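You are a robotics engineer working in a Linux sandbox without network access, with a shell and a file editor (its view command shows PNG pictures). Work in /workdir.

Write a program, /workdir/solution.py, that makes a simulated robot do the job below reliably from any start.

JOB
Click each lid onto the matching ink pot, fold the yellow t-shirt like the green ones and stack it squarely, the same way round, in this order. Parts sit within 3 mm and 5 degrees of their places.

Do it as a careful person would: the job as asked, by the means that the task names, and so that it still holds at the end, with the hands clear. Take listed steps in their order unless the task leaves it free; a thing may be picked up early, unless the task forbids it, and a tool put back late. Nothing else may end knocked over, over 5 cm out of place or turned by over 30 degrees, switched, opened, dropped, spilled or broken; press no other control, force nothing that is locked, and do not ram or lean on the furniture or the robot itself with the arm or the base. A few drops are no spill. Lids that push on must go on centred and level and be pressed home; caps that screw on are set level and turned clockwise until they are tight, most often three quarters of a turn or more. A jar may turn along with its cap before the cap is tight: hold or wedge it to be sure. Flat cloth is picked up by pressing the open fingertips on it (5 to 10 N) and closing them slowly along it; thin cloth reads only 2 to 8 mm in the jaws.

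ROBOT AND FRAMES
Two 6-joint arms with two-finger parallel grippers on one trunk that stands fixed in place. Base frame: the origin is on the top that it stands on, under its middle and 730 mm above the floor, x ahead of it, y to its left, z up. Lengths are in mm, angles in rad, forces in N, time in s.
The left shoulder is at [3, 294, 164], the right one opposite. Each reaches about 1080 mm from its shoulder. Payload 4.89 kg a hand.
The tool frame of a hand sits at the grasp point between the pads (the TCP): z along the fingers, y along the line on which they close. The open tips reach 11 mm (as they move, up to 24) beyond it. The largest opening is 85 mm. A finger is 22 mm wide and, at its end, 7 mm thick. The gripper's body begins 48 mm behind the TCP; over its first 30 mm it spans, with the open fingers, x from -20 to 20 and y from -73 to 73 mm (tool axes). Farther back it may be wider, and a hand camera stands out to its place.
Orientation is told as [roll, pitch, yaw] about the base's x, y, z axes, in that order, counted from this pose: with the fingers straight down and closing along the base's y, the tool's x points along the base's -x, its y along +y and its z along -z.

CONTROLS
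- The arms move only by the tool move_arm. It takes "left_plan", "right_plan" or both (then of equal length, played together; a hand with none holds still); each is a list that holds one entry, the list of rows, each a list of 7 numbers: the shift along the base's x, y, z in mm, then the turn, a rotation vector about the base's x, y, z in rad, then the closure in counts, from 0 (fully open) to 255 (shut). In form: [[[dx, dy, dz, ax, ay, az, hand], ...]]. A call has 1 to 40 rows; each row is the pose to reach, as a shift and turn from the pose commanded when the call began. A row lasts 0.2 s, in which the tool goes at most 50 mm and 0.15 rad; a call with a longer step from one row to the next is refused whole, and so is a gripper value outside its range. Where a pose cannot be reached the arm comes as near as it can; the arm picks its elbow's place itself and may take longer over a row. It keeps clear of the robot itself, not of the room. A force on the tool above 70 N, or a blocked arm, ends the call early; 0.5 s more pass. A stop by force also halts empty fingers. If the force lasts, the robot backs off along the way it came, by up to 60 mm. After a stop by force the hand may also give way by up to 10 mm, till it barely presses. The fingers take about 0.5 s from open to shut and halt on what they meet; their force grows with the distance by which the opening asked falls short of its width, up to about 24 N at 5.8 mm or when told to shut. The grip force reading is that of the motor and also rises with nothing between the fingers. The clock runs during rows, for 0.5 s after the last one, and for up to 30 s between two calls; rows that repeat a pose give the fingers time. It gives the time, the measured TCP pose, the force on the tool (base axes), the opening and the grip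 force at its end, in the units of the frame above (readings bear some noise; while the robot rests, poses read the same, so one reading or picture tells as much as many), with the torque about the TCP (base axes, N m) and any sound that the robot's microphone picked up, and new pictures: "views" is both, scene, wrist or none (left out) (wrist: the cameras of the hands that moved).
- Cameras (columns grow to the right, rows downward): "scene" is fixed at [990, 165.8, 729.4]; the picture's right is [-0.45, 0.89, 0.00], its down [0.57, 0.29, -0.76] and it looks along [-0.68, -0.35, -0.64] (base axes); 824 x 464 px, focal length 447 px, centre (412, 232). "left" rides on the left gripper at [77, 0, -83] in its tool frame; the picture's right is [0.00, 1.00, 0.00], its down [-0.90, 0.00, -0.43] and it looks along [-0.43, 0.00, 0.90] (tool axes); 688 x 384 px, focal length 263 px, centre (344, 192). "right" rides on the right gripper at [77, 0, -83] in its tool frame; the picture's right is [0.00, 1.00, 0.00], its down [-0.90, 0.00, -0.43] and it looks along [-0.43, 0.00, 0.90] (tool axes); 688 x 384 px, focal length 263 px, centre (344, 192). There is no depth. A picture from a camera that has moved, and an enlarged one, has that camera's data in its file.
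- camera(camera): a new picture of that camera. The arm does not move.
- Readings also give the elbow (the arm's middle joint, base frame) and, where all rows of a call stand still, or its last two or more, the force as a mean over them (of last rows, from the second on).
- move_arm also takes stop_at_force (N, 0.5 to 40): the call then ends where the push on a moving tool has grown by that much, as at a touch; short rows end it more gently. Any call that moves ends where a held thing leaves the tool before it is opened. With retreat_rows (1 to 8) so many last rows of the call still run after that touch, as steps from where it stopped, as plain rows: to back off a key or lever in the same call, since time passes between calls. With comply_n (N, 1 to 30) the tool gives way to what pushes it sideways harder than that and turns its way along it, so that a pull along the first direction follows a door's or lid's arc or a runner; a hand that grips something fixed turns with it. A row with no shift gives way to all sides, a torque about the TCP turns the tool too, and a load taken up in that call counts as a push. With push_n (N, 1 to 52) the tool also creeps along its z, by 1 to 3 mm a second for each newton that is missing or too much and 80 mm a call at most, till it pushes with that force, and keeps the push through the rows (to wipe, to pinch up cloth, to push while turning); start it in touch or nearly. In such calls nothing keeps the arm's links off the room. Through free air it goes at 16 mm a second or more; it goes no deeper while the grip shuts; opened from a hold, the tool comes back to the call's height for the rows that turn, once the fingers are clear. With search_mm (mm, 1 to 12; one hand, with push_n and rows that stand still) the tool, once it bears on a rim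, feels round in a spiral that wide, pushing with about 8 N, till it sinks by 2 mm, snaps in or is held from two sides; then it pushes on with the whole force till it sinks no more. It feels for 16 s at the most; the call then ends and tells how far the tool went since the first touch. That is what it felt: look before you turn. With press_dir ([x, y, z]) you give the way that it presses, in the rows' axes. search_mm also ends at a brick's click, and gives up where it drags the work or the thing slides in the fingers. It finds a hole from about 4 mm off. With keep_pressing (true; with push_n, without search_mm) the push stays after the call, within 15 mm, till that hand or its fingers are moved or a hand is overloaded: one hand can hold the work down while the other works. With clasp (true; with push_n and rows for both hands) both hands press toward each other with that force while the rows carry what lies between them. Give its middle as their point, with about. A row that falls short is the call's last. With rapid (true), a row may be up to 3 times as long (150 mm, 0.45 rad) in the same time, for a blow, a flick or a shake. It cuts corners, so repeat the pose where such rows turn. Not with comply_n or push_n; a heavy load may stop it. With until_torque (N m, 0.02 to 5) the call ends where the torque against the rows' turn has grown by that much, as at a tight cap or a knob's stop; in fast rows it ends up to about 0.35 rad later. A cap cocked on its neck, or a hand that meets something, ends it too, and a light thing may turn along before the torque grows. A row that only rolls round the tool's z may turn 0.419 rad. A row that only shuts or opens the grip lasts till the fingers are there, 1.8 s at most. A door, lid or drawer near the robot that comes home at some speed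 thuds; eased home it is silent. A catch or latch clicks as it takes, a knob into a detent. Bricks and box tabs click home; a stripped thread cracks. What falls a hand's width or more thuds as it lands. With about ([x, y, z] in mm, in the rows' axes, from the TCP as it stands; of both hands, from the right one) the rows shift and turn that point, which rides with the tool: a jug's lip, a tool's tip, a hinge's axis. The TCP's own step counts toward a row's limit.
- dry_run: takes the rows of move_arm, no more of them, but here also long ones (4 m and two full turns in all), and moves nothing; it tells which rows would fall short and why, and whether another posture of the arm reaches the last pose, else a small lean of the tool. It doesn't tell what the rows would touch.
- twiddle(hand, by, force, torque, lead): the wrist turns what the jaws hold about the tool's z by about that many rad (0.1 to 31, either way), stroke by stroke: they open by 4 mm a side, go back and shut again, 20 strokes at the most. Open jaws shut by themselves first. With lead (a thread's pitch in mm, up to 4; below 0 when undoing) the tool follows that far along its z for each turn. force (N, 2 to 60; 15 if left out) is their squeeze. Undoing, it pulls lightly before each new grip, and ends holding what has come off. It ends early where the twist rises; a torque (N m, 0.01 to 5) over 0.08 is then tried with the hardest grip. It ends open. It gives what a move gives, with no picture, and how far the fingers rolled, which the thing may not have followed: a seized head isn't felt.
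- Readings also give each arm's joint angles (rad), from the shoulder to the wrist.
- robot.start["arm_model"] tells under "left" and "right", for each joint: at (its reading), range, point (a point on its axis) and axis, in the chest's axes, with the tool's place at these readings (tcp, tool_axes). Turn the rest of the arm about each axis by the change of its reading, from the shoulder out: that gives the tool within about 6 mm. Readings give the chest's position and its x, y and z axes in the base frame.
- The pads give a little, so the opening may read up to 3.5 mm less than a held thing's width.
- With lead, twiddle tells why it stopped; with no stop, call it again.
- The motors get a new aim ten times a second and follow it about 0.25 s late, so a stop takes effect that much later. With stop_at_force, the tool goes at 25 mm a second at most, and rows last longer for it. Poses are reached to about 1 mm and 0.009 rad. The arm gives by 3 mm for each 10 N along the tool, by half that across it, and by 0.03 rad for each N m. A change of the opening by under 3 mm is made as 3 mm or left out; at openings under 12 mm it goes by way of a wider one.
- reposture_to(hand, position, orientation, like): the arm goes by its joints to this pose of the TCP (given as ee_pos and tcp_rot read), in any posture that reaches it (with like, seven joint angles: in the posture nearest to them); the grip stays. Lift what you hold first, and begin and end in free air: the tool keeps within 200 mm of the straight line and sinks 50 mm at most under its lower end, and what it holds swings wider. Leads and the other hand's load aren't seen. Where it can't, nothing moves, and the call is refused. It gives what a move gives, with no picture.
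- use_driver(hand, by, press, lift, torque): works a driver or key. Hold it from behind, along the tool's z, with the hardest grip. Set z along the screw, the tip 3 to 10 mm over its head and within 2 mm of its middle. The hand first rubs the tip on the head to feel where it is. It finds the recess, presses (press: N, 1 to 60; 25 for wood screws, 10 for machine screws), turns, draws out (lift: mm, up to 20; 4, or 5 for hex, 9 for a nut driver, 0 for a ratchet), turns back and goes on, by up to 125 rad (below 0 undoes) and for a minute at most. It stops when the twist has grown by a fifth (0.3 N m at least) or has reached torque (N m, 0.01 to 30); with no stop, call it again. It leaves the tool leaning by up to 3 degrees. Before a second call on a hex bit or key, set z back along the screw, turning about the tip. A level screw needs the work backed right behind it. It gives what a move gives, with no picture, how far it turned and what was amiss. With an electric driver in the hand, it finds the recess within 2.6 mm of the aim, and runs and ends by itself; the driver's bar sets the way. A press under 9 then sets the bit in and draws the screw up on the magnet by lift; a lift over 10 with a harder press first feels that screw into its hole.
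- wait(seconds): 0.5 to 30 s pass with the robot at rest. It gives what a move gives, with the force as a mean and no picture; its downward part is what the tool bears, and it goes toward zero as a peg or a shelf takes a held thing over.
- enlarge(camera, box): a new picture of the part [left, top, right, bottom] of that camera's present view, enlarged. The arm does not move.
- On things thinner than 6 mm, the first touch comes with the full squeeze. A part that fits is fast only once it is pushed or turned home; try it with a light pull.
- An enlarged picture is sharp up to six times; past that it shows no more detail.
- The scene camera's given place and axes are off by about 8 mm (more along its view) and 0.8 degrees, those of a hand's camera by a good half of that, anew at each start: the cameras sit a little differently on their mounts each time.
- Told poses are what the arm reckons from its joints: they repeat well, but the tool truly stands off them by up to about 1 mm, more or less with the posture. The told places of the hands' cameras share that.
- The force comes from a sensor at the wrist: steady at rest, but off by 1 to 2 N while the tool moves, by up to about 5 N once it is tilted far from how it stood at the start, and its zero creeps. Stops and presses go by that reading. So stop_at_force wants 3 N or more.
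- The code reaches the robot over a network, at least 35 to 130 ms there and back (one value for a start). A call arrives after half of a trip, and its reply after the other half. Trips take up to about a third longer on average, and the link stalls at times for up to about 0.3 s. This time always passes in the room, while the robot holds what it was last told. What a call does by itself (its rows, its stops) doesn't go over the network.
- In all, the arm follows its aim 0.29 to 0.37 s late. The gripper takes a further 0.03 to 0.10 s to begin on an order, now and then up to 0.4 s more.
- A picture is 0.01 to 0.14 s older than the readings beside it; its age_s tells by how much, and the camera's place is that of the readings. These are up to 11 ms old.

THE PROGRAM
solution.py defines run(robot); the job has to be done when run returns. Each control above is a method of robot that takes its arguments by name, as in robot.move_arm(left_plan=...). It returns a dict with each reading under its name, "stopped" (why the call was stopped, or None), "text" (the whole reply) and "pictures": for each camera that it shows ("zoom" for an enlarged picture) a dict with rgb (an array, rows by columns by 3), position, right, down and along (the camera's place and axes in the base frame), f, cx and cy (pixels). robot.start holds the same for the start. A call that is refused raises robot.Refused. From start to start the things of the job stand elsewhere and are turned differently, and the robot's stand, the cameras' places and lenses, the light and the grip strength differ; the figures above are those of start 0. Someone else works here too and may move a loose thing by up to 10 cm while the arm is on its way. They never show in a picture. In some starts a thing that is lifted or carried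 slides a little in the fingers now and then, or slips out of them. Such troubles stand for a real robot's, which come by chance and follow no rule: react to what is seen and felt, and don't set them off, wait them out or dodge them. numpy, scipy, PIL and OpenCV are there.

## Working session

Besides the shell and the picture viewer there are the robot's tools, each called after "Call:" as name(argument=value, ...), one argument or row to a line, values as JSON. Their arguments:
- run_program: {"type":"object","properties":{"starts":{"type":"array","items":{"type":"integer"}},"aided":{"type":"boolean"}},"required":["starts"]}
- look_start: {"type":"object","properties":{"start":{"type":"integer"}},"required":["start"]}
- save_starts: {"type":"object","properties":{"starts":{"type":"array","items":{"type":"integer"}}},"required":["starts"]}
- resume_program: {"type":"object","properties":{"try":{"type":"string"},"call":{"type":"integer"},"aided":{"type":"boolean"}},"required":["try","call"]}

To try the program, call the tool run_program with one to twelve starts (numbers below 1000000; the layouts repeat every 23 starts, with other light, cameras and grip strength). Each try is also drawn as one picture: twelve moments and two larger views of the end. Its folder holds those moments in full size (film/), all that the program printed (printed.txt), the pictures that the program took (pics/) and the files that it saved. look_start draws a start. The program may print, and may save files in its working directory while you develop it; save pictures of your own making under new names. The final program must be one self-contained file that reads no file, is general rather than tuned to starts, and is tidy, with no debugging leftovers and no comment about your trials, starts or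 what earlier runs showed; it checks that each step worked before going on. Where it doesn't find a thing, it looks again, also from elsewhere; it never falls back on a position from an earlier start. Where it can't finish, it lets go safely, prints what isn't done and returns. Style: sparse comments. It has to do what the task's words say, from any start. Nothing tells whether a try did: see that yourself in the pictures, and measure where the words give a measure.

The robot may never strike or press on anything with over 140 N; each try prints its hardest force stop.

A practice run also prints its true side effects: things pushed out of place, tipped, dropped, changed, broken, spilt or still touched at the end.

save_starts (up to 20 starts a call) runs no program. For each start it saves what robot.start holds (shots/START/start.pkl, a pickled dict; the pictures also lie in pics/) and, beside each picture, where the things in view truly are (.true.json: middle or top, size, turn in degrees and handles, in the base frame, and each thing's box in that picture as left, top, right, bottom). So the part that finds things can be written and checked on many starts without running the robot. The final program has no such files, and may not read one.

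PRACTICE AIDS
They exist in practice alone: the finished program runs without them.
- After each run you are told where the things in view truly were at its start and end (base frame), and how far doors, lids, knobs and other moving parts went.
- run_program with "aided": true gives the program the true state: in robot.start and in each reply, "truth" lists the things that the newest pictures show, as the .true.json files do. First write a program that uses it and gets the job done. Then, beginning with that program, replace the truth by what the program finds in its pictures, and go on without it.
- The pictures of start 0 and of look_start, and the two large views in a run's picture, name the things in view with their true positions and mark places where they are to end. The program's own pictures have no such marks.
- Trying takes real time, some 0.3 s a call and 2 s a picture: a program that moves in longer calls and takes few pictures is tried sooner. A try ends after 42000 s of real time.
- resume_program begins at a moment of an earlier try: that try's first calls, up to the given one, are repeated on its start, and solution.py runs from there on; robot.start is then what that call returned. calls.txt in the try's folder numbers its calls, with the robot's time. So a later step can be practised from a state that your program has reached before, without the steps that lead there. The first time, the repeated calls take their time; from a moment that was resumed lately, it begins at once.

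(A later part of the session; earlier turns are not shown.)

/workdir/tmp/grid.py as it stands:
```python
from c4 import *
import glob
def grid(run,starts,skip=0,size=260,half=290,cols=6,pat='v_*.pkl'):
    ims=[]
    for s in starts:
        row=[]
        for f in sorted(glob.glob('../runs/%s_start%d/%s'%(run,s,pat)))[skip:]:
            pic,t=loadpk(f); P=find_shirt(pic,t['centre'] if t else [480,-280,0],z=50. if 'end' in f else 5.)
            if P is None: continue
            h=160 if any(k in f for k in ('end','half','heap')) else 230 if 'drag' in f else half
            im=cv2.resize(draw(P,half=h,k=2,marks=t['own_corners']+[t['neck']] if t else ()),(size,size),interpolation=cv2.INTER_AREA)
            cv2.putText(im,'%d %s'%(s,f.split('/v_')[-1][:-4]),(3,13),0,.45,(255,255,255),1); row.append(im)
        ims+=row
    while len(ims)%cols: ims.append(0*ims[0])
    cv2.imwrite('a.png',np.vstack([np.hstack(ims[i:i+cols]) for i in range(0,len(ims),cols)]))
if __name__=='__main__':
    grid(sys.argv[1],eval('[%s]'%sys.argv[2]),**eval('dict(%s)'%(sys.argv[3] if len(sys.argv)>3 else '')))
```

```bash
cd /workdir && cat src/e_hands.py src/dev.py
```

```text
# ---------------------------------------------------------------- handling cloth
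# A stop on a hand's way is (x, y, z, facing, tilt): where the fingertips are, the direction along which they close,
# and how far the fingers point back against that direction.
# A style is (flip, pitch at the pinch, pitch afterwards, share of the tilt that is made).

LEANS = (0, -0.3, 0.3, -0.6, 0.6, -0.85, 0.85)
STYLES = np.array([(flip, a, b, share) for flip in (0, 1) for a in LEANS for b in LEANS for share in (1, 0.5, 0, -0.5)
                   if abs(a - b) < 0.7])


def stop(point, z, facing, tilt=0.0):
    return np.array([point[0], point[1], z, facing, tilt], float)


def arc(start, end, facing, rise, z, tilt):
    """The stops that take an edge over a crease."""
    return np.array([stop(start + (end - start) * (1 - np.cos(np.pi * u)) / 2, rise * np.sin(np.pi * u) + z * u, facing, tilt * u)
                     for u in np.linspace(0, 1, 7)])


def along(stops, steps):
    return np.stack([np.interp(steps, np.arange(len(stops)), column) for column in np.transpose(stops)], 1)


def cloth_poses(stops, flip, pitch, share):
    """Tool poses for stops; a pitch above zero points the fingers to the right of the facing."""
    stops = np.asarray(stops, float)
    facing, tilt, pitch, flip = np.broadcast_arrays(stops[..., 3], stops[..., 4] * share, pitch, flip)
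    euler = np.stack([-pitch, -tilt, facing - np.pi / 2], -1).reshape(-1, 3)
    r = Rotation.from_euler("yxz", euler).as_matrix().reshape(facing.shape + (3, 3)) @ DOWN
    corner = np.clip(pitch / 0.3, -1, 1)[..., None] * 6 * r[..., 0]
    p = stops[..., :3] - TIP_SHUT * r[..., 2] - corner + 5 * np.abs(np.sin(pitch))[..., None] * Z
    return p, r * np.where(flip[..., None, None] > 0, [-1.0, -1.0, 1.0], 1.0)


def jaw_shift(r, facing, width, sweep):
    """How a hand has to stand off when open, so that its lower tip keeps its height and, with sweep, one tip its place."""
    shorter = (TIP_SHUT + 32.4 - np.sqrt(57 ** 2 - (width / 2 - 6) ** 2)) * r[:, 2]
    ahead = width / 2 * r[:, 1] * np.sign(r[:, 1] @ level(facing))
    return at(shorter - sweep * ahead, shorter[2] + abs(ahead[2]))


def style_costs(hand, stops, inward, strict, stiff, things):
    """For each style, the joint angles along a way that begins with a pinch, and what it costs."""
    steps = np.arange(0, len(stops) - 0.9, 0.5)
    pitch = STYLES[:, 1:2] + (STYLES[:, 2:3] - STYLES[:, 1:2]) * np.clip((steps - 1) / min(3, len(stops) - 3), 0, 1)
    share = 1 + (STYLES[:, 3:] - 1) * np.clip(steps - 1, 0, 1)
    q = joints(hand, *cloth_poses(along(stops, steps), STYLES[:, :1], pitch, share))
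    wish = 4 * STYLES[:, 1] ** 2 + 2 * (STYLES[:, 2] - inward) ** 2 + strict * (1 - STYLES[:, 3]) ** 2
    wish += stiff * (STYLES[:, 2] - STYLES[:, 1]) ** 2
    cost = np.full(len(STYLES), np.inf)
    fit = (np.nan_to_num(np.abs(np.diff(q, axis=1)).max((1, 2)), nan=9) < 2.2) & (wish < 12)
    fit &= (np.minimum(q - LIMITS[0], LIMITS[1] - q) > -0.02).all((1, 2))
    if fit.any():
        rows = q[fit].reshape(-1, 6)
        spare = np.minimum(room(hand, rows), gaps(part(limbs(hand, rows)[2], slice(4, -1)), things).min((1, 2)) - 4)
        spare = spare.reshape(fit.sum(), -1).min(1)
        cost[fit] = np.where(spare > -4, (np.maximum(20 - spare, 0) / 12) ** 2, np.inf)
    return q, cost + wish


class Pinch:
    """One or both hands on the cloth, from the choice of their postures to letting go."""

    def __init__(self, arms, ways, things, opening=38.0, sweep=1.0, inward=0.0, strict=2.0, stiff=0.0):
        self.arms, self.ways, self.hands = arms, {h: np.array(way) for h, way in ways.items()}, list(ways)
        self.opening, self.sweep = opening, sweep
        self.cost, self.style, self.parking, self.now, self.gone, self.trail = np.inf, {}, None, {}, 0, []
        found = {}
        for hand, way in self.ways.items():
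            toward = self.ways.get(OTHER[hand], way)[-1, :2] - way[-1, :2]
            above = way[0] + [*(-sweep * opening / 2 * level(way[0, 3])[:2]), 80, 0, 0]
            after = way[-1] + [*(48 * np.sign(way[-1, 4]) * level(way[-1, 3])[:2]), 80, 0, 0]
            side = np.sign(toward @ level(way[-1, 3] - np.pi / 2)[:2])
            q, cost = style_costs(hand, np.vstack([above, way, after]), inward * side, strict, stiff, things)
            for angles in (angles for which, angles in arms.refused if which == hand):
                cost = cost + 5 * np.exp(-(np.nan_to_num(norm(q - angles), nan=9).min(1) / 0.25) ** 2)
            cost = cost + 0.05 * np.nan_to_num(np.abs(q[:, 0] - arms.angles(hand)).sum(1))
            found[hand] = [(cost[k], k, q[k]) for k in np.argsort(cost)[:36] if np.isfinite(cost[k])]
            if not found[hand]:
                return
        hand, other = self.hands[0], OTHER[self.hands[0]]
        partners = found.get(other, [(0, None, arms.angles(other))] + [(0.4, a, parked(a)) for a in PARKING])
        first = [(cost, k, part(limbs(hand, q)[2], slice(1, None))) for cost, k, q in found[hand]]
        second = [(cost, k, limbs(other, q)[2]) for cost, k, q in partners]
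        for (a, k, body), (b, j, beside) in sorted(((a, b) for a in first for b in second), key=lambda ab: ab[0][0] + ab[1][0]):
            if a + b >= self.cost:
                break
            spare = gaps(body, beside).min() - 24
            cost = a + b + (max(20 - spare, 0) / 12) ** 2
            if spare > -4 and cost < self.cost:
                self.cost, self.style = cost, {hand: STYLES[k]}
                if other in ways:
                    self.style[other] = STYLES[j]
                else:
                    self.parking = j

    def poses(self, hand, stops, gone):
        flip, pitch, later, share = self.style[hand]
        pitch = pitch + (later - pitch) * np.clip(gone / min(3, len(self.ways[hand]) - 1), 0, 1)
        return cloth_poses(stops, flip, pitch, 1 + (share - 1) * np.clip(gone, 0, 1))

    def opened(self, hand, width):
        p, r = self.poses(hand, self.ways[hand][0], 0)
        return p + jaw_shift(r, self.ways[hand][0, 3], width, self.sweep), r, counts(width)

    def approach(self):
        """Brings the open hands over their places; true if the arms can go the whole way from there."""
        arms = self.arms
        low = {h: self.opened(h, self.opening) for h in self.hands}
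        above = {h: (p + 75 * Z, r, grip) for h, (p, r, grip) in low.items()}
        if self.parking is not None:
            spot, axes, _ = limbs(OTHER[self.hands[0]], parked(self.parking))
            above[OTHER[self.hands[0]]] = (spot[0], axes[0], None)
        if not arms.travel_both(above):
            return False
        steps = np.arange(0, len(self.ways[self.hands[0]]) - 0.9, 0.5)
        return arms.possible({h: [low[h], *((*pose, 255.0) for pose in zip(*self.poses(h, along(way, steps), steps)))]
                              for h, way in self.ways.items()})

    def take(self, push=7.0, depth=8.0):
        """Presses the open fingertips on the cloth and shuts them along it; true if every hand holds some."""
        arms = self.arms
        widths = np.r_[self.opening, np.linspace(self.opening, 0, int(np.ceil(self.opening / 11)) + 1), 0]
        rows = {h: [self.opened(h, width) for width in widths] for h in self.hands}
        self.now = {h: self.ways[h][0] for h in self.hands}
        if arms.follow(arms.route({h: [(rows[h][0][0] + (depth + z) * Z,) for z in (18, 0)] for h in self.hands}, 30)):
            grips = [counts(self.opening)] + [grip for *_, grip in rows[self.hands[0]]]
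            arms.follow({h: [(p + depth * Z, r, grip) for (p, r, _), grip in zip(path, grips)] for h, path in rows.items()},
                        push_n=push, press_dir=[0.0, 0.0, -1.0])
        say('pinch', {h: (self.style[h], self.tips(h), arms.width(h)) for h in self.hands}, odd(arms.last))  # dev
        return self.holding()

    def holders(self):
        return [h for h in self.hands if 1.0 < self.arms.width(h) < 30 and self.arms.grip[h] > 250]

    def holding(self):
        return self.holders() == self.hands

    def play(self, ways, step, ramp=3, onward=1, finish=False, **options):
        """Goes through stops, easing in and out; with finish, also after one of the hands has lost the cloth."""
        arms = self.arms
        ways = {h: np.vstack([self.now[h], ways[h]]) for h in self.hands}
        count = len(ways[self.hands[0]])
        fine = np.linspace(0, count - 1, 8 * count - 7)
        legs = []
        for hand, way in ways.items():
            p, r = self.poses(hand, along(way, fine), self.gone + onward * fine)
            legs += [norm(np.diff(p, axis=0)) / step, norm(rotvec(r[1:] @ r[:-1].transpose(0, 2, 1))) / 0.135]
        clock = np.r_[0, np.cumsum(np.max(legs, 0) + 1e-6)]
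        n = 1
        while (pace := np.minimum(np.minimum(np.arange(n) + 1, n - np.arange(n)) / ramp, 1)).sum() < clock[-1]:
            n += 1
        steps = np.interp(np.cumsum(pace) / pace.sum() * clock[-1], clock, fine)
        poses = {h: self.poses(h, along(way, steps), self.gone + onward * steps) for h, way in ways.items()}
        row = 0
        for _ in self.hands:
            rows = {h: [(*pose, 255.0) for pose in zip(p[row:], r[row:])] for h, (p, r) in poses.items()}
            lead = arms.route({h: [path[0]] for h, path in rows.items()})
            done = arms.follow({h: lead[h] + path[1:] for h, path in rows.items()}, **options)
            say('move', done, {h: (self.tips(h), arms.width(h), arms.force(h)) for h in self.hands}, odd(arms.last))  # dev
            row = n - 1 if done else int(np.argmin(sum(norm(p - arms.pos(h)) for h, (p, _) in poses.items())))
            if not (finish and "left the tool" in arms.last["text"] and self.holders()):
                break
        self.trail += [{h: (p[k], r[k], 255.0) for h, (p, r) in poses.items()} for k in range(row + 1)]
        self.gone += onward * (count - 1)
        self.now = {h: along(way, steps)[row] for h, way in ways.items()}
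        return done and self.holding()

    def move(self, step, until=None, **options):
        """Goes on through the planned stops; true if the cloth is still held."""
        return self.play({h: way[self.gone + 1:until and until + 1] for h, way in self.ways.items()}, step, **options)

    def apart(self, stops, hand):
        d = stops[hand] - stops[OTHER[hand]]
        return d * [1, 1, 0, 0, 0] / norm(d[..., :2])[..., None]

    def stretch(self, most):
        """Draws the hands apart till the cloth is taut, to some width at most; gives the width."""
        spare = (most - norm((self.now["left"] - self.now["right"])[:2])) / 2
        if spare > 2:
            self.play({h: [self.now[h] + spare * self.apart(self.now, h)] for h in HANDS}, 5, 1, 0, stop_at_force=3.5)
        return norm(self.tips("left") - self.tips("right"))

    def widen(self, width):
        """Sets how far apart the hands are at the stops still to come."""
        extra = (width - norm((self.ways["left"] - self.ways["right"])[:, :2]))[:, None] / 2
        self.ways = {h: way + extra * self.apart(self.ways, h) for h, way in self.ways.items()}

    def undo(self):
        """Goes back the way it came, and lets go there."""
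        arms = self.arms
        if self.trail and self.holders():
            if arms.follow(arms.route({h: [rows[h] for rows in self.trail[::-1]] for h in self.hands})):
                self.now = {h: way[0] * [1, 1, 1, 1, 0] for h, way in self.ways.items()}
        self.release()

    def tips(self, hand):
        p, r = self.arms.pose(hand)
        flip, _, pitch, _ = self.style[hand]
        return p + TIP_SHUT * r[:, 2] + (1 - 2 * flip) * np.clip(pitch / 0.3, -1, 1) * 6 * r[:, 0]

    def release(self, opening=26.0, floor=0.0):
        """Opens, and draws the lower finger out from under the cloth."""
        arms, ways = self.arms, {}
        for hand, (*_, facing, tilt) in self.now.items():
            p, r = arms.aim[hand]
            low = (p + TIP_SHUT * r[:, 2])[2] - (opening / 2 + 7) * abs(r[2, 1]) - 11 * abs(r[2, 0])
            p = p + max(0.0, floor + 2 - low) * Z
            away = 40 * np.sign(tilt) * bool(self.trail) * level(facing)
            ways[hand] = [(p, r, counts(opening)), (p, r), (p + away + 6 * Z, r), (p + away + 70 * Z, r)]
        if ways:
            arms.follow(arms.route(ways, 25))
        self.now = {}


def pinch(arms, things, *ways, **options):
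    """The better way to share one or two ways between the hands."""
    orders = [(h,) for h in HANDS] if len(ways) == 1 else [HANDS, HANDS[::-1]]
    return min((Pinch(arms, dict(zip(order, ways)), things, **options) for order in orders), key=lambda choice: choice.cost)


import time, pickle, os
T0 = time.time()
LOG = open('log.txt', 'w')
def say(*a):
    print('[%.0f]' % (time.time() - T0), *a, file=LOG, flush=True)
def keep(name, pic, extra=None):
    pickle.dump((pic, extra), open(name + '.pkl', 'wb'))
def snap(name, pic):
    return
    cv2.imwrite(name + '.png', pic['rgb'][..., ::-1])
def truth(reply, name):
    return [x for x in reply.get('truth') or [] if name in x['name']]
def start_no():
    return int(os.getcwd().split('start')[-1].split('_')[0])
def odd(r):
    return [l[:150] for l in r['text'].split('\n') if not any(k in l for k in ('_ee_pos', '_rot', '_force', '_torque', '_width', 'joint angles', 'joints allow', 'elbow:', 'chest', 'time_s', 'mean force'))]
np.set_printoptions(precision=1, suppress=True, linewidth=200)
def _truth(self, name):
    r = self.robot.camera(camera='scene') if self.robot.start.get('truth') else {}
    t = truth(r, name)
    return t[0] if t else None
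def _err(self, colour, top, normal):
    t = _truth(self, colour + ' pot lid')
    return t and (top - 5.5 * normal - t['centre'], t['tilt'])
def _perr(self, k, rim):
    t = _truth(self, 'ink pot strip')
    return t and (rim - t['centre'] - 52 * (k - 2) * level(np.radians(t['yaw'] - 90)), t['tilt'])
Arms.err, Arms.perr = _err, _perr
def snap2(name, pic):
    cv2.imwrite(name + '.png', pic['rgb'][..., ::-1])
def ytruth(A, tag=''):
    r = A.robot.camera(camera='scene')
    snap2('s_' + tag, r['pictures']['scene'])
    t = truth(r, 'yellow')
    if t:
        t = t[0]
        say('truth', tag, 't=%.0f' % A.last['time_s'], {k: v for k, v in t.items() if k in ('own_corners', 'lies_open', 'neck', 'top_z', 'size', 'yaw')})
        return t
def look(A, tag, spot, distance=570, hands=HANDS, z=5.0, radius=230):
    hand = A.view(at(spot, 0), distance, hands, radius=radius)
    r = A.robot.camera(camera=hand)
    pic = corrected(r['pictures'][hand], A.mount[hand])
    pic['robot'] = robot_pixels(A, hand, pic)
    t = truth(r, 'yellow')
    keep('v_' + tag, pic, t)
    say('look', tag, hand, 't=%.0f' % A.last['time_s'], t and {k: v for k, v in t[0].items() if k in ('own_corners', 'lies_open', 'neck', 'top_z')})
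    return find_shirt(pic, spot, z=z), t and t[0]
def peek(A, tag, spot, half=260):
    pic = A.robot.camera(camera='scene')['pictures']['scene']
    pic = corrected(pic, np.zeros(8)); spot = np.array(spot, float)
    size = np.clip(pic['f'] * half / ((spot - pic['position']) @ pic['along']), 40, 230) * np.array([824 / 464, 1])
    m = np.clip(project(pic, spot), size, [824, 464] - size)
    snap2('z_' + tag, A.robot.enlarge(camera='scene', box=[int(v) for v in (*(m - size), *(m + size))])['pictures']['zoom'])
```

```bash
cd /workdir && cat src/b_ink.py src/c_lids.py
```

```text
# ---------------------------------------------------------------- seeing lids and pots

HUES = {"red": (3, 13), "green": (121, 24), "blue": (225, 22), "purple": (277, 26), "black": None}
# a lid is told by its top face, a pot by the inner edge of its rim
RADIUS, HEIGHT = {"lid": 18.0, "pot": 13.8}, {"lid": 15.5, "pot": 35.0}
PITCH = 52.0
LID_EDGES = np.array([[17.95, 0.3], [18.0, 10.3]])
RING = np.array([level(a) for a in np.arange(60) * np.pi / 30])


def hsv(rgb):
    return np.moveaxis(cv2.cvtColor(rgb.astype(np.float32) / 255, cv2.COLOR_RGB2HSV), -1, 0)


def tint(rgb, colour):
    """How strongly each pixel has an ink's colour."""
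    hue, saturation, value = hsv(rgb)
    if colour == "black":
        dark = np.log((np.percentile(value, 92) + 0.03) / (value + 0.03))
        return np.clip(0.55 * dark, 0, 1) * np.clip((0.62 - saturation) / 0.3, 0.2, 1)
    middle, width = HUES[colour]
    return saturation * np.exp(-(wrap(hue - middle, 360) / width) ** 2)


def sample(image, pixels):
    pixels = pixels.astype(np.float32)
    return cv2.remap(image, pixels[..., 0] - 0.5, pixels[..., 1] - 0.5, cv2.INTER_LINEAR, borderMode=cv2.BORDER_REPLICATE)


def inside(pic, pixels, border=0):
    return ((pixels > border) & (pixels < np.array(pic["rgb"].shape[1::-1]) - border)).all(-1)


def plan_grid(middle, half, step, z):
    x, y = (np.arange(middle[i] - half[i], middle[i] + half[i], step) for i in (0, 1))
    return np.stack([*np.meshgrid(x, y, indexing="ij"), np.full((len(x), len(y)), float(z))], -1)


def circle(pic, radius, centre, normal):
    return project(pic, centre + np.asarray(radius)[..., None, None] * (RING @ tip_to(normal).T))


def fit_round(pics, kind, colour, centre, normal=Z, trust=(0.1, 2.0), use=True, reach=7.0):
    """Fits a lid's top or a pot's rim to edges in pictures; gives its centre, its normal and the share of edge found.

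    trust weighs the first guess: its height by the mm and its tilt by the rad."""
    images = [tint(pic["rgb"], colour) if kind == "lid" else -0.4 * np.log(pic["rgb"].min(-1).astype(np.float32) + 25)
              for pic in pics]
    frame, radius, column = tip_to(normal), RADIUS[kind], np.arange(len(RING))
    x = np.zeros(5)

    def pose(x):
        return centre + x[:3], frame @ unit([x[3], x[4], 1.0])

    def trace(pic, image, width):
        grow, step = np.linspace(-width, width, 41, retstep=True)
        pixels = circle(pic, radius + grow, *pose(x))
        span = (pixels[-1] - pixels[0]) / (2 * width)
        blur = max(0.3, 0.7 / norm(span).mean()) / step
        drop = -2.5 * blur * ndimage.gaussian_filter1d(sample(image, pixels), blur, axis=0, order=1, mode="nearest")
        if (kind, colour) == ("lid", "black"):
            drop = np.maximum(drop, -0.6 * drop)
        best = np.clip((drop * np.exp(-(grow[:, None] / (1.3 * width)) ** 2)).argmax(0), 1, 39)
        before, peak, after = (drop[best + k, column] for k in (-1, 0, 1))
        shift = np.clip((before - after) / np.minimum(2 * (before + after - 2 * peak), -1e-6), -0.5, 0.5)
        edge = pixels[best, column] + step * shift[:, None] * span
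        return edge, span, np.clip(peak / 0.08, 0, 1) * (inside(pic, edge, 2) & use)

    def misfit(x):
        return dot(np.array([circle(pic, radius, *pose(x)) for pic in pics]) - edges, spans) / dot(spans, spans)

    def cost(x):
        soft = 0.12 * width + 0.15 / norm(spans)
        off = misfit(x)
        return np.r_[(weights * np.sign(off) * soft * np.sqrt(np.log1p((off / soft) ** 2))).ravel(),
                     0.01 * x[:2], trust[0] * x[2], trust[1] * x[3:]]

    for width in (reach, reach / 2, 1.6):
        edges, spans, weights = map(np.array, zip(*[trace(pic, image, width) for pic, image in zip(pics, images)]))
        x = least_squares(cost, x, x_scale=[1, 1, 1, 0.05, 0.05], max_nfev=25).x
    found = (np.abs(misfit(x)) < 0.3 + 0.35 / norm(spans)) & (weights > 0.5)
    return (*pose(x), found.sum(1).min() / np.broadcast_to(use, len(RING)).sum())


def edge_field(pic, scale):
    """The direction and strength of colour edges, as a tensor image; scale is in pixels to the mm."""
    image = cv2.GaussianBlur(np.log(pic["rgb"].astype(np.float32) + 14), None, max(0.7, 0.17 * scale))
    gy, gx = np.gradient(image, axis=(0, 1))
    field = np.stack([dot(gx, gx) - dot(gy, gy), 2 * dot(gx, gy)], -1) * scale ** 2
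    return field / (np.sqrt(norm(field)) + 0.16)[..., None] / np.sqrt(norm(field) + 1e-9)[..., None]


def fit_lid(pic, top, frame, spread, trust=0.0, hidden=None):
    """Finds a lid by the edges of its top and its wall; gives the top's centre, its normal and how well it fits.

    The search spreads over three shifts and two tilts along the axes of frame, whose third is the lid's normal."""
    scale = pic["f"] / ((top - pic["position"]) @ pic["along"])
    field = edge_field(pic, scale)
    ring = RING[::2] + RING[1::2]

    def poses(x):
        up = unit(np.c_[x[:, 3:], np.ones(len(x))]) @ frame.T
        return top + x[:, :3] @ frame.T, up

    def merit(x, image):
        centre, up = (a[:, None, None] for a in poses(x))
        first = unit(np.cross(frame[:, 1], up))
        out = unit(ring[:, :1] * first + ring[:, 1:2] * np.cross(up, first))
        points = centre + LID_EDGES[:, :1, None] * out - LID_EDGES[:, 1:, None] * up
        pixels = project(pic, points)
        seen = inside(pic, pixels, 2) & (True if hidden is None else ~hidden(points))
        seen[:, 1] &= dot(out, unit(pic["position"] - points))[:, 1] > 0.1
        u, v = np.moveaxis(unit(np.roll(pixels, 1, 2) - np.roll(pixels, -1, 2)), -1, 0)
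        edges = sample(image, pixels.reshape(len(x), -1, 2)).reshape(pixels.shape)
        agree = np.maximum(edges[..., 0] * (v * v - u * u) - edges[..., 1] * 2 * u * v, 0)
        return (agree * seen).sum((1, 2)) / (seen.sum((1, 2)) + 6) - trust * dot(x / spread, x / spread)

    rng = np.random.default_rng(0)
    x = rng.uniform(-1, 1, (5000, 5)) * spread * np.where(rng.random((5000, 1)) < 0.3, [1, 1, 1, 0, 0], 1)
    for k, (blur, keep) in enumerate(((0.9, 60), (0.7, 40), (0.5, 30), (0.4, 20), (0.3, 10), (0.3, 10), (0.3, 10))):
        image = cv2.GaussianBlur(field, None, max(blur * scale, 0.5))
        best = x[np.argsort(-merit(x, image))[:keep]]
        step = np.minimum(spread, [1, 1, 2, 0.07, 0.07]) * 0.68 ** k
        x = np.vstack([best, np.repeat(best, 600 // keep, 0) + rng.normal(0, 1, (600, 5)) * step * rng.random((600, 1))])
    x = best.mean(0, keepdims=True) if norm((best - best[0])[:, :3]).max() < 1.5 else best[:1]
    centre, up = poses(x)
    return centre[0], up[0], float(merit(x, image)[0] + trust * dot(x / spread, x / spread)[0])


def disc_filter(inner, outer):
    r = np.hypot(*np.mgrid[-outer:outer + 1, -outer:outer + 1])
    mask = ((r >= inner) & (r <= outer)).astype(np.float32)
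    return mask / mask.sum()


def find_rounds(pic, middle, half, colours=HUES):
    """The lids and pots that a picture shows around a point, as (kind, colour, centre, normal, quality)."""
    grid = plan_grid(middle, half, 2.0, 24)
    pixels = project(pic, grid)
    valid = inside(pic, pixels, 3)
    found = []
    for colour in colours:
        image = sample(tint(pic["rgb"], colour), pixels)
        core, ring = (cv2.filter2D(image, -1, disc_filter(*r)) for r in ((0, 5), (11, 13)))
        spread = np.sqrt(np.maximum(cv2.filter2D(image ** 2, -1, disc_filter(0, 5)) - core ** 2, 0))
        score = (core - 1.3 * ring - spread) * valid
        peaks = np.argwhere((score == ndimage.maximum_filter(score, 15)) & (score > 0.07))
        for i, j in sorted(peaks, key=lambda ij: -score[tuple(ij)])[:4]:
            fits = [(*fit_round([pic], kind, colour, on_plane(pic, pixels[i, j], z), trust=(0.3, 5.0)), kind)
                    for kind, z in HEIGHT.items()]
            fits = [f for f in fits if abs(f[0][2] - HEIGHT[f[3]]) < 16 and f[2] > 0.6]
            if fits:
                centre, normal, quality, kind = max(fits, key=lambda f: f[2])
                found.append((kind, colour, on_plane(pic, project(pic, centre), HEIGHT[kind]), normal, quality))
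    return found


def find_strip(rounds):
    """The row of five pots among round things: its middle, its direction, and the things in its five places."""
    best, most = None, 0
    for a in rounds:
        for b in rounds:
            span = norm((b[2] - a[2])[:2])
            if a[0] != "pot" or not 1.5 < span / PITCH < 4.5 or abs(span / round(span / PITCH) - PITCH) > 3.5:
                continue
            step = at(b[2] - a[2], 0) / round(span / PITCH)
            for shift in range(5 - round(span / PITCH)):
                row = [max((f for f in rounds if norm((f[2] - a[2] - (k - shift) * step)[:2]) < 8),
                           key=lambda f: f[4], default=None) for k in range(5)]
                filled = [f for f in row if f]
                merit = sum(f[4] * (1 if f[0] == "pot" else 0.5) for f in filled)
                if len({f[1] for f in filled}) == len(filled) >= 3 and merit > most:
                    best, most = (a[2] + (2 - shift) * step, unit(step), row), merit
    return best


def calibrate(sightings, order):
    """The error of a hand's camera, and true places, from (key, picture, rough place) in several views."""
    keys = sorted({key for key, _, _ in sightings})
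    first = np.array([next(p for key, _, p in sightings if key == k) for k in keys])
    pixels = [project(pic, p) for _, pic, p in sightings]
    pots = [(order.index(colour), i) for i, (kind, colour) in enumerate(keys) if kind == "pot"]

    def cost(x):
        places = first + x[8:].reshape(-1, 3)
        off = [(project(corrected(pic, x[:8]), places[keys.index(key)]) - seen) * 263 / pic["f"]
               for (key, pic, _), seen in zip(sightings, pixels)]
        spacing = [norm(places[i] - places[j]) - PITCH * (b - a) for a, i in pots for b, j in pots if a < b]
        return np.r_[np.ravel(off) / 0.25, np.array(spacing) / 0.5, x[:8] / [5, 5, 5, 0.01, 0.01, 0.01, 0.02, 0.04], x[8:] / 15]

    x = least_squares(cost, np.zeros(8 + first.size), loss="soft_l1", x_scale="jac", max_nfev=30).x
    return x[:8], dict(zip(keys, first + x[8:].reshape(-1, 3)))


# ---------------------------------------------------------------- closing the pots

TIP_HOLDING, TIP_SHUT = 23.4, 24.3
PITCHES = (0.0, 0.25, 0.5, 0.75)
STUDY = ((0.1, 0, 0), (0.45, -2.1, -1.2), (0.45, 0, 0), (0.45, 2.1, 1.2), (0.5, 3.1, 0), (0.3, 1, -0.6), (0.3, -1, 2), (0.2, 2, -2))
SURVEY = ((430, 130), (200, 200), (660, 100), (400, -150), (400, 400), (150, 50))


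def lid_grasp(top, normal, yaw, pitch):
    """The pose that holds a lid by its sides; a leaning hand takes it with the pads' lower corners."""
    r = tip_to(normal) @ tool(yaw, pitch)
    inset = 8 * min(1, pitch / 0.6)
    return top + normal * (-8.5 + (11 - inset) * np.sin(pitch)) - TIP_HOLDING * r[:, 2] + inset * r[:, 0], r


def hover(p, r):
    return p - 80 * r[:, 2] - 8 * r[:, 0]


class Pots:
    def __init__(self, arms):
        self.arms = arms
        self.pots, self.lids, self.was, self.order, self.closed = {}, {}, {}, [], set()
        self.normal, self.looks = Z, 0

    def along(self):
        return unit(self.pots[self.order[-1]] - self.pots[self.order[0]])

    def off_strip(self, p):
        d = (p - self.pots[self.order[2]])[..., :2]
        along = unit(self.along()[:2])
        return norm(d - np.clip(dot(d, along), -110, 110)[..., None] * along)

    def note_lids(self, rounds):
        for _, colour, centre, _, quality in sorted(rounds, key=lambda f: (f[0] == "lid", f[4])):
            if quality > 0.7 and colour not in self.closed and 25 < self.off_strip(centre) < 450:
                if colour not in self.lids or norm((self.lids[colour][0] - centre)[:2]) > 8:
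                    self.lids[colour] = at(centre, HEIGHT["lid"]), Z

    def study(self, hand, middle, along):
        """Looks at the strip from several sides, which also tells the error of the hand's camera."""
        slots = middle + PITCH * np.arange(-4, 5)[:, None] * along
        spin = heading(middle - BASES[hand])
        votes, row, seen, rounds, views = np.zeros((9, 5)), slice(2, 7), [], [], 0
        for slant, side, extra in STUDY:
            if views >= 4 and np.all(votes[row].max(1) > 1.4):
                break
            if not self.arms.view(slots[row][2], 300, (hand,), slant, spin + side, spin + extra):
                continue
            pic = self.arms.picture(hand)
            found = [f for f in find_rounds(pic, middle, (300, 300)) if f[4] > 0.7]
            pots = [(norm(slots - f[2]).argmin(), f) for f in found if f[0] == "pot" and norm(slots - f[2]).min() < 20]
            for k, f in pots:
                votes[k, list(HUES).index(f[1])] += f[4]
            seen += [(f[:2], pic, f[2]) for f in found]
            rounds += found
            views += len(pots) >= 2
            row = max((slice(k, k + 5) for k in (2, 1, 3, 0, 4)), key=lambda part: votes[part].max(0).sum())
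        places, ranks = slots[row], linear_sum_assignment(-votes[row])
        if views < 3 or np.any(votes[row][ranks] == 0):
            return False
        self.order = [list(HUES)[k] for k in ranks[1]]
        self.pots = dict(zip(self.order, places))
        self.note_lids(rounds)
        known = {"pot": self.pots, "lid": {colour: lid[0] for colour, lid in self.lids.items()}}
        seen = [s for s in seen if s[0][1] in known[s[0][0]] and norm(s[2] - known[s[0][0]][s[0][1]]) < 20]
        error, true = calibrate(seen, self.order)
        self.arms.mount[hand] = self.arms.mount[hand] + error
        keys = [key for key, _, _ in seen]
        sure = [k for k, colour in enumerate(self.order) if keys.count(("pot", colour)) > 1]
        if len(sure) < 3:
            return False
        step, first = np.polyfit(sure, [true["pot", self.order[k]] for k in sure], 1)
        self.pots = {colour: first + k * step for k, colour in enumerate(self.order)}
        self.lids.update({colour: (at(p, 14), Z) for (kind, colour), p in true.items() if kind == "lid" and keys.count((kind, colour)) > 1})
        say('study', hand, views, len(seen), error[:3], error[6:] * 100, first, step, len(self.lids))  # dev
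        return True

    def survey(self):
        for spot in SURVEY * 2:
            hand = self.arms.view(at(spot, 20), 480)
            strip = hand and find_strip(find_rounds(self.arms.picture(hand), spot, (450, 450)))
            if strip and self.study("left", *strip[:2]):
                self.study("right", self.pots[self.order[2]], self.along())
                return
        raise Unfinished("the ink pots were not found")

    def follow_strip(self, hands):
        """Finds the strip again, with or without lids on it."""
        for distance, slant, side in ((330, 0.2, 0), (330, 0.45, 2), (450, 0.45, -2)):
            middle = self.pots[self.order[2]]
            hand = self.arms.view(middle, distance, hands, slant, side)
            if not hand:
                continue
            pic = self.arms.picture(hand)
< truncated lines 292-300 >
...turn

    def measure_lid(self, hand, colour, guess, heights=()):
        """Measures a lid near a guess in a close picture, and notes it if it is there."""
        pic = self.arms.close_up(hand, guess, 34 + 8 * len(heights))
        guesses = [guess] + [on_plane(pic, project(pic, guess), z) for z in heights]
        top, normal, merit = max((fit_lid(pic, g, np.eye(3), np.array([8, 8, 5, 0.4, 0.4])) for g in guesses), key=lambda f: f[2])
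        face = sample(pic["rgb"], project(pic, top + np.array([4.0, 8, 12, 16])[:, None, None] * (RING @ tip_to(normal).T)))
        tints = {c: np.percentile(tint(face, c), 80) for c in HUES if c != "black"}
        shown = max(tints, key=tints.get) if max(tints.values()) > 0.2 else "black"
        say('lid', colour, shown, hand, top, round(np.degrees(np.arccos(normal[2])), 1), round(merit, 2), 'err', self.arms.err(colour, top, normal))  # dev
        snap('lid_%s_%d' % (colour, self.arms.last['time_s']), pic)  # dev
        if merit < 0.47 or shown not in (colour, "black"):
            return False
        self.lids[colour] = top, normal if normal[2] < np.cos(0.12) else Z
        return True

    def spot_lid(self, hand, colour, spot, span):
        """Looks for a lid in all that a hand's camera sees."""
        pic = self.arms.picture(hand)
        rounds = find_rounds(pic, spot, (span, span))
        self.note_lids([f for f in rounds if f[1] != colour and f[0] == "lid" and f[4] > 0.8])
        guesses = [on_plane(pic, project(pic, f[2]), 13) for f in sorted(rounds, key=lambda f: -f[4])
                   if f[1] == colour and (f[0] == "lid" or self.off_strip(f[2]) > 25)]
        return any(self.measure_lid(hand, colour, guess, (28, 43)) for guess in guesses[:2])

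    def search_lid(self, colour, near):
        """Looks for a lid where it was last, round the strip and then all over the table."""
        middle = self.pots[self.order[2]]
        around = [(middle + 170 * level(heading(self.along()) + a), 330) for a in (1.3, -1.3, 0, 3.1, 2.2, -2.2)]
        spots = [(near, 260), (near, 330)] + around + [(spot, 430) for spot in SURVEY]
        for spot, distance in spots:
            self.looks += 1
            hand = self.arms.view(at(spot, 10), distance, HANDS, 0.3, 2.4 * self.looks)
            if hand and self.spot_lid(hand, colour, spot, distance):
                return True
        return False

    def finger_room(self, colour, p, r):
        corners = np.array([p + r @ [x, s * y, z] for x in (-11, 0, 11) for s in (-1, 1) for y, z in ((26, 21), (34, 21), (40, 0))])
        others = [norm((corners - top)[:, :2]).min() - 18 for c, (top, _) in self.lids.items() if c != colour]
        return min(self.off_strip(corners).min() - 20, 5 * corners[:, 2].min(), *others)

    def set_downs(self, hand, top, normal, pitch, yaws):
        """The best way to bring a held lid to a place: its cost, the yaw and the other arm's parking."""
        poses = [lid_grasp(top, normal, yaw, pitch) for yaw, _ in yaws]
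        cost, parking = self.arms.rate(hand, np.array([[hover(p, r), p] for p, r in poses]), np.array([[r] for _, r in poses]))
        cost = cost + [extra for _, extra in yaws]
        return cost.min(), yaws[cost.argmin()][0], parking[cost.argmin()]

    def pot_yaws(self):
        return [(heading(self.along()) + flip + off, 2 * off ** 2) for flip in (0, np.pi) for off in (0, -0.3, 0.3, -0.6, 0.6)]

    def choose_grasp(self, colour, top, normal):
        """Hand, yaw, pitch and parking for a lid, and whether it has to be passed on to the other hand."""
        yaws = np.arange(24) * np.pi / 12
        choices = []
        for hand in HANDS:
            for pitch in PITCHES:
                poses = [lid_grasp(top, normal, yaw, pitch) for yaw in yaws]
                cost, parking = self.arms.rate(hand, np.array([[hover(p, r), p] for p, r in poses]),
                                               np.array([[r] for _, r in poses]))
                spare = np.array([self.finger_room(colour, p, r) for p, r in poses])
                cost = cost + (np.maximum(8 - spare, 0) / 5) ** 2 + 3 * pitch + 0.5 * (hand == "right")
                cost += 40 * (np.cos(yaws) * normal[1] - np.sin(yaws) * normal[0]) ** 2
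                cost += 0.15 * np.abs(wrap(yaws - heading(self.along()), np.pi))
                k = cost.argmin()
                if np.isfinite(cost[k]):
                    direct = self.set_downs(hand, self.pots[colour] + 3 * Z, Z, pitch, self.pot_yaws())[0]
                    choices.append((cost[k] + min(direct, 8), hand, yaws[k], pitch, parking[k], direct > 8))
        return min(choices)[1:] if choices else None

    def holding(self, hand):
        return 31 < self.arms.width(hand) < 41

    def approach(self, colour):
        """Brings a hand over a lid and measures it from there; gives the grasp."""
        arms = self.arms
        for attempt in range(5):
            if colour not in self.lids and not self.search_lid(colour, self.was.get(colour, self.pots[colour])):
                raise Unfinished(f"the {colour} lid was not found")
            top, normal = self.lids.pop(colour)
            self.was[colour] = top
            choice = self.choose_grasp(colour, top, normal)
            if not choice:
                continue
            hand, yaw, pitch, parking, _ = choice
            p, r = lid_grasp(top, normal, yaw, pitch)
            if not arms.enter(hand, hover(p, r), r, parking, counts(52)):
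                continue
            if self.measure_lid(hand, colour, top) or self.spot_lid(hand, colour, top, 200):
                if norm(self.lids[colour][0] - top) < 9 and self.lids[colour][1] @ normal > np.cos(0.1 + 0.05 * attempt):
                    return choice
        return None

    def pick(self, colour, hand, yaw, pitch):
        """Takes a lid; gives its top and its normal in the tool's axes."""
        arms = self.arms
        top, normal = self.lids[colour]
        p, r = lid_grasp(top, normal, yaw, pitch)
        arms.go(hand, (p + 22 * normal, r))
        if arms.go(hand, (p, r), step=6, stop_at_force=6) or norm(arms.pos(hand) - p) < 5:
            arms.go(hand, (arms.aim[hand][0] + bool(arms.last["stopped"]) * 2 * Z, r), (None, r, 255))
        arms.go(hand, (p + 25 * normal, r), (hover(p, r), r), step=25)
        say('picked', hand, np.degrees([yaw, pitch]), arms.width(hand), odd(arms.last))  # dev
        if not self.holding(hand):
            arms.go(hand, (hover(p, r), r, counts(52)))
            return None
        del self.lids[colour]
        return r.T @ (top - p), r.T @ normal

    def set_aside(self, colour, hand, pitch, held, facing):
        """Puts a held lid down on the table, where both hands reach it."""
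        arms = self.arms
        middle = self.pots[self.order[2]]
        spots = [at(middle + d * level(heading([450, -150] - middle[:2]) + a), 12) for d in (130, 180) for a in (0, 0.5, -0.5)]
        spot = max(spots, key=lambda s: min([70, self.off_strip(s)] + [norm(s - lid[0]) for lid in self.lids.values()]))
        _, yaw, parking = self.set_downs(hand, spot, Z, pitch, [(a, 0) for a in np.arange(12) * np.pi / 6])
        p, r = lid_grasp(spot, Z, yaw, pitch)
        if arms.enter(hand, hover(p, r), r, parking):
            r = turn(np.cross(r @ facing, Z)) @ r
            p = spot - r @ held
            arms.go(hand, (p + 18 * Z, r))
            arms.go(hand, (p - 8 * Z, r), step=3, stop_at_force=3)
            arms.go(hand, (None, r, counts(52)), (hover(p, r), r))
        self.lids[colour] = spot, Z

    def line_up(self, colour, hand, held, facing):
        """Measures the pot's rim and the held lid in one picture; gives the lid's place in the hand, or None."""
        arms = self.arms
        tcp, axes = arms.pose(hand)
        pic = arms.close_up(hand, 0.4 * self.pots[colour] + 0.6 * (tcp + axes @ held), 54)
        frame = np.stack([np.cross(axes[:, 1], axes @ facing), axes[:, 1], axes @ facing], 1)
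        top, up, merit = fit_lid(pic, tcp + axes @ held, frame, np.array([9, 2.5, 5, 0.4, 0.08]), 0.01)
        rim, tilt, quality = fit_round([pic], "pot", colour, self.pots[colour], self.normal, (0.3, 2.0))
        say('seat', colour, 'rim', rim - self.pots[colour], round(np.degrees(np.arccos(tilt[2])), 1), round(quality, 2), 'lid', axes.T @ (top - tcp) - held, np.degrees(axes.T @ up - facing)[:2], round(merit, 2), 'err', arms.err(colour, top, up), arms.perr(self.order.index(colour), rim))  # dev
        snap('seat_%s_%d' % (colour, arms.last['time_s']), pic)  # dev
        if quality < 0.6 or abs(rim[2] - self.pots[colour][2]) > 8:
            self.follow_strip((hand,))
            return None
        shift = at(rim - self.pots[colour], 0)
        self.pots = {c: place + shift for c, place in self.pots.items()}
        self.pots[colour], self.normal = rim, tilt if tilt[2] < np.cos(0.05) else Z
        return (axes.T @ (top - tcp), axes.T @ up) if merit > 0.45 else (held, facing)

    def lower(self, hand, p, r, held):
        """Lowers a held lid toward its seated pose; on the rim it rocks a little, and then tries beside it."""
        arms, normal = self.arms, self.normal
        rim = 6.8
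        arms.go(hand, (p + 20 * normal, r))
        for shift in ((0, 0), (0, 2), (0, -2), (2, 0), (-2, 0)):
            aim = p + np.cross(normal, np.cross(r @ [*shift, 0], normal))
            arms.go(hand, *[(aim + (rim + 5) * normal, r)] * 3)
            aim = aim - np.cross(normal, np.cross(arms.pos(hand) - aim, normal)).clip(-1.5, 1.5)
            arms.go(hand, (aim + (rim + 4) * normal, r), (aim - 8 * normal, r), step=2, stop_at_force=3.5)
            height = (arms.pos(hand) - p) @ normal
            say('touch', shift, round(height, 1), odd(arms.last)[1:])  # dev
            if not arms.last["stopped"] or not self.holding(hand) or height > 12:
                break
            rim = max(rim, height)
            if height > rim - 4.8:
                mouth = r @ held - 10 * normal
                rocks = [turn(0.07 * (k < 14) * tip_to(normal) @ level(k * np.pi / 4)) for k in range(16)]
                arms.follow({hand: [(arms.aim[hand][0] + mouth - rock @ mouth, rock @ r, 255) for rock in rocks]},
                            push_n=6, press_dir=(-normal).tolist())
                height = (arms.pos(hand) - p) @ normal
                say('rocked', round(height, 1), odd(arms.last))  # dev
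            if arms.heard("snap") or height < rim - 4 and self.holding(hand):
                return True
            arms.go(hand, (arms.pos(hand) + (rim + 5 - height) * normal, r))
        arms.go(hand, (p + 35 * normal, r))
        return False

    def seat(self, colour, hand, pitch, held, facing):
        """Sets a held lid on its pot, and lets go only if it has sunk over the neck; gives its top."""
        arms = self.arms
        arms.sounds.clear()
        for attempt in range(3):
            yaws = self.pot_yaws()
            _, yaw, parking = self.set_downs(hand, self.pots[colour] + 3 * Z, self.normal, pitch, yaws[attempt // 2::1 + attempt // 2])
            p, r = lid_grasp(self.pots[colour] + 3 * Z, self.normal, yaw, pitch)
            arms.enter(hand, hover(p, r), r, parking)
            if not self.holding(hand):
                return None
            place = self.line_up(colour, hand, held, facing)
            if place is None:
                continue
            held, facing = place
            r = tip_to(self.normal) @ tool(yaw, pitch)
            skew = np.cross(r @ facing, self.normal)
            if norm(skew) > 0.35:
                break
            r = turn(r[:, 1] * (skew @ r[:, 1]) * (norm(skew) > 0.04)) @ r
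            if self.lower(hand, self.pots[colour] + 3 * self.normal - r @ held, r, held):
                top = arms.pos(hand) + arms.rot(hand) @ held
                arms.go(hand, (None, None, counts(48)), (None, None), (arms.aim[hand][0] + 30 * self.normal,))
                return top
        if self.holding(hand):
            self.set_aside(colour, hand, pitch, held, facing)
        return None

    def press(self, top, hands):
        """Presses the middle of a seated lid with the edge of the shut fingertips till it clicks."""
        arms, normal = self.arms, self.normal
        shapes = np.array([(yaw, pitch) for pitch in (0.15, 0.3, 0.5) for yaw in np.arange(24) * np.pi / 12])
        r = np.array([tip_to(normal) @ tool(*shape) for shape in shapes])
        p = top - TIP_SHUT * r[..., 2] + 10 * r[..., 0]
        choices = []
        for rank, hand in enumerate(hands):
            cost, parking = arms.rate(hand, np.stack([p + 25 * normal, p], 1), r[:, None])
            cost = cost + 4 * shapes[:, 1] + rank
            choices.append((cost.min(), hand, cost.argmin(), parking[cost.argmin()]))
        _, hand, k, parking = min(choices)
        p, r = p[k], r[k]
        if hand != hands[0] or parking or norm(arms.pos(hand) - p) > 60 or norm(rotvec(r @ arms.rot(hand).T)) > 0.6:
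            arms.go(hands[0], (arms.pos(hands[0]) + 50 * Z,))
            if not arms.enter(hand, p + 60 * normal, r, parking, 255):
                return False
        arms.go(hand, (p + 20 * normal, r, 255), (p + 7 * normal, r))
        arms.go(hand, (p - 8 * normal, r), step=2, stop_at_force=4)
        for push in (28, 42, 52) if arms.last["stopped"] else ():
            arms.follow({hand: [(*arms.aim[hand], 255)] * 6}, push_n=push, press_dir=(-normal).tolist())
            say('press', hand, np.degrees(shapes[k, 1]), push, arms.pos(hand) - p, arms.force(hand), odd(arms.last))  # dev
            if arms.heard("snap"):
                break
        arms.go(hand, (p + 5 * normal, r), (p + 70 * normal, r), step=25)
        return arms.heard("snap")

    def click(self, colour, top, hand):
        """Presses a seated lid home, measuring it anew where it has not clicked; false if it is no longer on its pot."""
        for _ in range(4):
            if self.press(top, (hand, OTHER[hand])):
                return True
            self.follow_strip(HANDS)
            top = self.pots[colour] + 3 * Z
            hand = self.arms.view(top, 190, HANDS, 0.4) or hand
            if not self.measure_lid(hand, colour, top):
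                return False
            top = self.lids.pop(colour)[0]
        raise Unfinished(f"the {colour} lid has not clicked on")

    def close(self, colour):
        for _ in range(7):
            grasp = self.approach(colour)
            if not grasp:
                continue
            hand, yaw, pitch, _, relay = grasp
            held = self.pick(colour, hand, yaw, pitch)
            if held and relay:
                self.set_aside(colour, hand, pitch, *held)
            top = self.seat(colour, hand, pitch, *held) if held and not relay else None
            if top is not None:
                self.closed.add(colour)
                if self.click(colour, top, hand):
                    return
                self.closed.remove(colour)
        raise Unfinished(f"the {colour} lid is not on its pot")
```

```bash
cd /workdir && ls; ls tries 2>/dev/null | tail -14; cat tmp/ft.py; cat tmp/mk.py | head -60
```

```text
build.sh
lib.py
lsum.py
mont.py
old
pics
runs
shots
solution.py
src
start0
tmp
from grid import *
import re
for d in sorted(glob.glob('../runs/03[78]_start*')+glob.glob('../runs/044_start*'),key=lambda d:int(d.split('start')[-1])%23):
    fs=sorted(glob.glob(d+'/v_*spread.pkl'))
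    if not fs: continue
    pic,t=loadpk(fs[0]); P=find_shirt(pic,t['centre'],z=12.)
    l=[l for l in open(d+'/log.txt') if '] table' in l][0]; ang=np.radians(float(l.split(']')[2].split()[0]))
    oc=np.array(t['own_corners']); e=heading(oc[2]-oc[3])
    print('%3s e%3.0f'%(d.split('start')[-1],np.degrees(wrap(e-ang))),' '.join('%s%4.0f:%3.0f:%2.0f'%('*' if norm((p-oc[2])[:2])<25 else ' ',np.degrees(wrap(heading(p-P.middle)-ang)),norm(p-P.middle),100*s) for p,o,s in sorted(P.tips(),key=lambda t:(heading(t[0]-P.middle)-e+1)%6.283)))
from pl import *
import lib, time
from types import SimpleNamespace as NS
np.set_printoptions(precision=0,suppress=True,linewidth=200)
T0=time.time(); 
lib.odd=lambda r:''
lib.RELAY=True; lib.collar_of=lambda s,l:l.neck
for k in 'devpeek devtruth devpile'.split(): setattr(lib,k,lambda *a:0)
lib.devpair=lambda s,p,a:p
ST=[0]
def say(*a):
    ST[0]=a[0]=='moves' or ST[0] and a[0]!='goals'
    if a[0]=='ready': print('%.1f'%a[1],end=' ',flush=True)
    elif a[0]=='pinch' and ST[0]: print([a[1][h][0][1:].tolist() for h in HANDS],end=' ')
    elif a[0]=='span': print('span',round(a[1]),end=' ')
    elif a[0]=='draw': print('draw',round(a[1]),end=' ')
    elif a[0]=='moves': print(a[0],*[np.round(x,1) if np.ndim(x)==0 else np.array(x)[:,:2].ravel() for x in a[1:] if x is not None],end=' ')
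    elif a[0]=='goals': print(' '.join('%s@%s/%d'%x for x in a[1][:4]))
lib.say=say
_mv=Mock.move_arm
Mock.move_arm=lambda s,stop_at_force=None,**k:_mv(s,**k)
Mock.dry_run=lambda s,**k:{'text':''}
def patch(poly):
    grid=plan_grid(poly.mean(0),(400,400),CELL,0); m=np.zeros(grid.shape[:2],np.uint8)
    cv2.fillPoly(m,[np.round((poly[:,:2]-grid[0,0,:2])/CELL)[:,::-1].astype(np.int32)],1)
    return Patch(m>0,grid,np.full(m.shape+(3,),200,np.uint8),m>-1)
def sym(lie,pts): pts=np.array(pts,float); pts=np.vstack([pts,pts[::-1]*[-1,1]]); return lie.spot(*pts.T)
def setup(s):
    l=L[s]; A=Arms(Mock(s)); c,a=l['strip']; S=Shirt(A,[c+52*k*level(a) for k in range(-2,3)])
    p=lib.Pile(Lie(*l['pile']))
    S.table=T=Table(l['mat'],S.pots); T.width,T.length=440,550; T.front=250; T.pile=p
    S.look_pile=lambda *a:p.lie.neck; S.home=p.lie.neck
    return A,S,T
if __name__=='__main__':
  for s in eval(sys.argv[1]):
    A,S,T=setup(s); ax=T.axes; t0=time.time()
    print('==',s,ax.neck[:2],end=' ')
    try:
        S.choose_goals(); print('  t%.0f'%(time.time()-t0),end=' ')
        oc=np.array(L[s]['oc']); heap=at(L[s]['heap'],0)
        e=unit(at(oc[3]-oc[2],0)); tip=heap+100*e
        print('fetch',end=' '); S.fetch(NS(middle=heap),tip,e); goal=S.fetched
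        b=goal+300*unit(heap-120*e-goal); picks=[goal,b]
        def lookT(*a,**k):
            end=np.mean(S.held,0); ang=heading(S.held[0]-S.held[1])+np.pi/2; B=-30
            S.Tl=Lie(end-B*level(ang),ang); print('T',S.Tl.neck[:2],end=' ')
            return patch(sym(S.Tl,[(0,0), (235, B), (235, B+45), (160, B+75), (160, 250), (0, 250)]))
        S.look=lookT
        print('cuffs',end=' '); S.by_cuffs(picks,heading(goal-b)-np.pi/2,447)
        hem=(A.pos('left')+A.pos('right'))/2-25*S.Tl.down
        lie=Lie(hem-435*S.Tl.down,S.Tl.angle); print('lie',lie.neck[:2],np.degrees(wrap(lie.angle-ax.angle)).round(),end=' ')
        NK=[*NECK[:4],*SHAPE[1:]]; body=Body(patch(sym(lie,NK)))
        if S.flatten(body,0): lie=Lie((A.pos('left')+A.pos('right'))/2+(45-45)*lie.down+20*lie.down,lie.angle); print('->',lie.neck[:2],end=' ')
        body=Body(patch(sym(lie,NK))); strip=sym(lie,[(0,4),(44,-8),(96,15),(96,435)])
        half=np.vstack([sym(lie,[(0,4),*SHAPE])[:7],strip[4:]]); bd=[(0,4),(44,-8),(96,15),(96,222)]
        seq=[half,strip,sym(lie,bd)]; off=[25,0]
        S.look=lambda *a,**k: patch(seq.pop(0) if seq else sym(Lie(T.pile.lie.spot(off.pop(0),-107),T.pile.lie.angle),bd))
        print('sides',end=' '); sh=S.fold_sides(body); print('half',end=' '); S.fold_half(sh,lie); print('mis',S.stack(lie),end=' '); S.stacked=None; S.return_pile()
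    except Exception as e: print('FAIL',repr(e)[:80],end=' ')
    print('t%.0f sim%.0f'%(time.time()-t0,A.last['time_s']))
```

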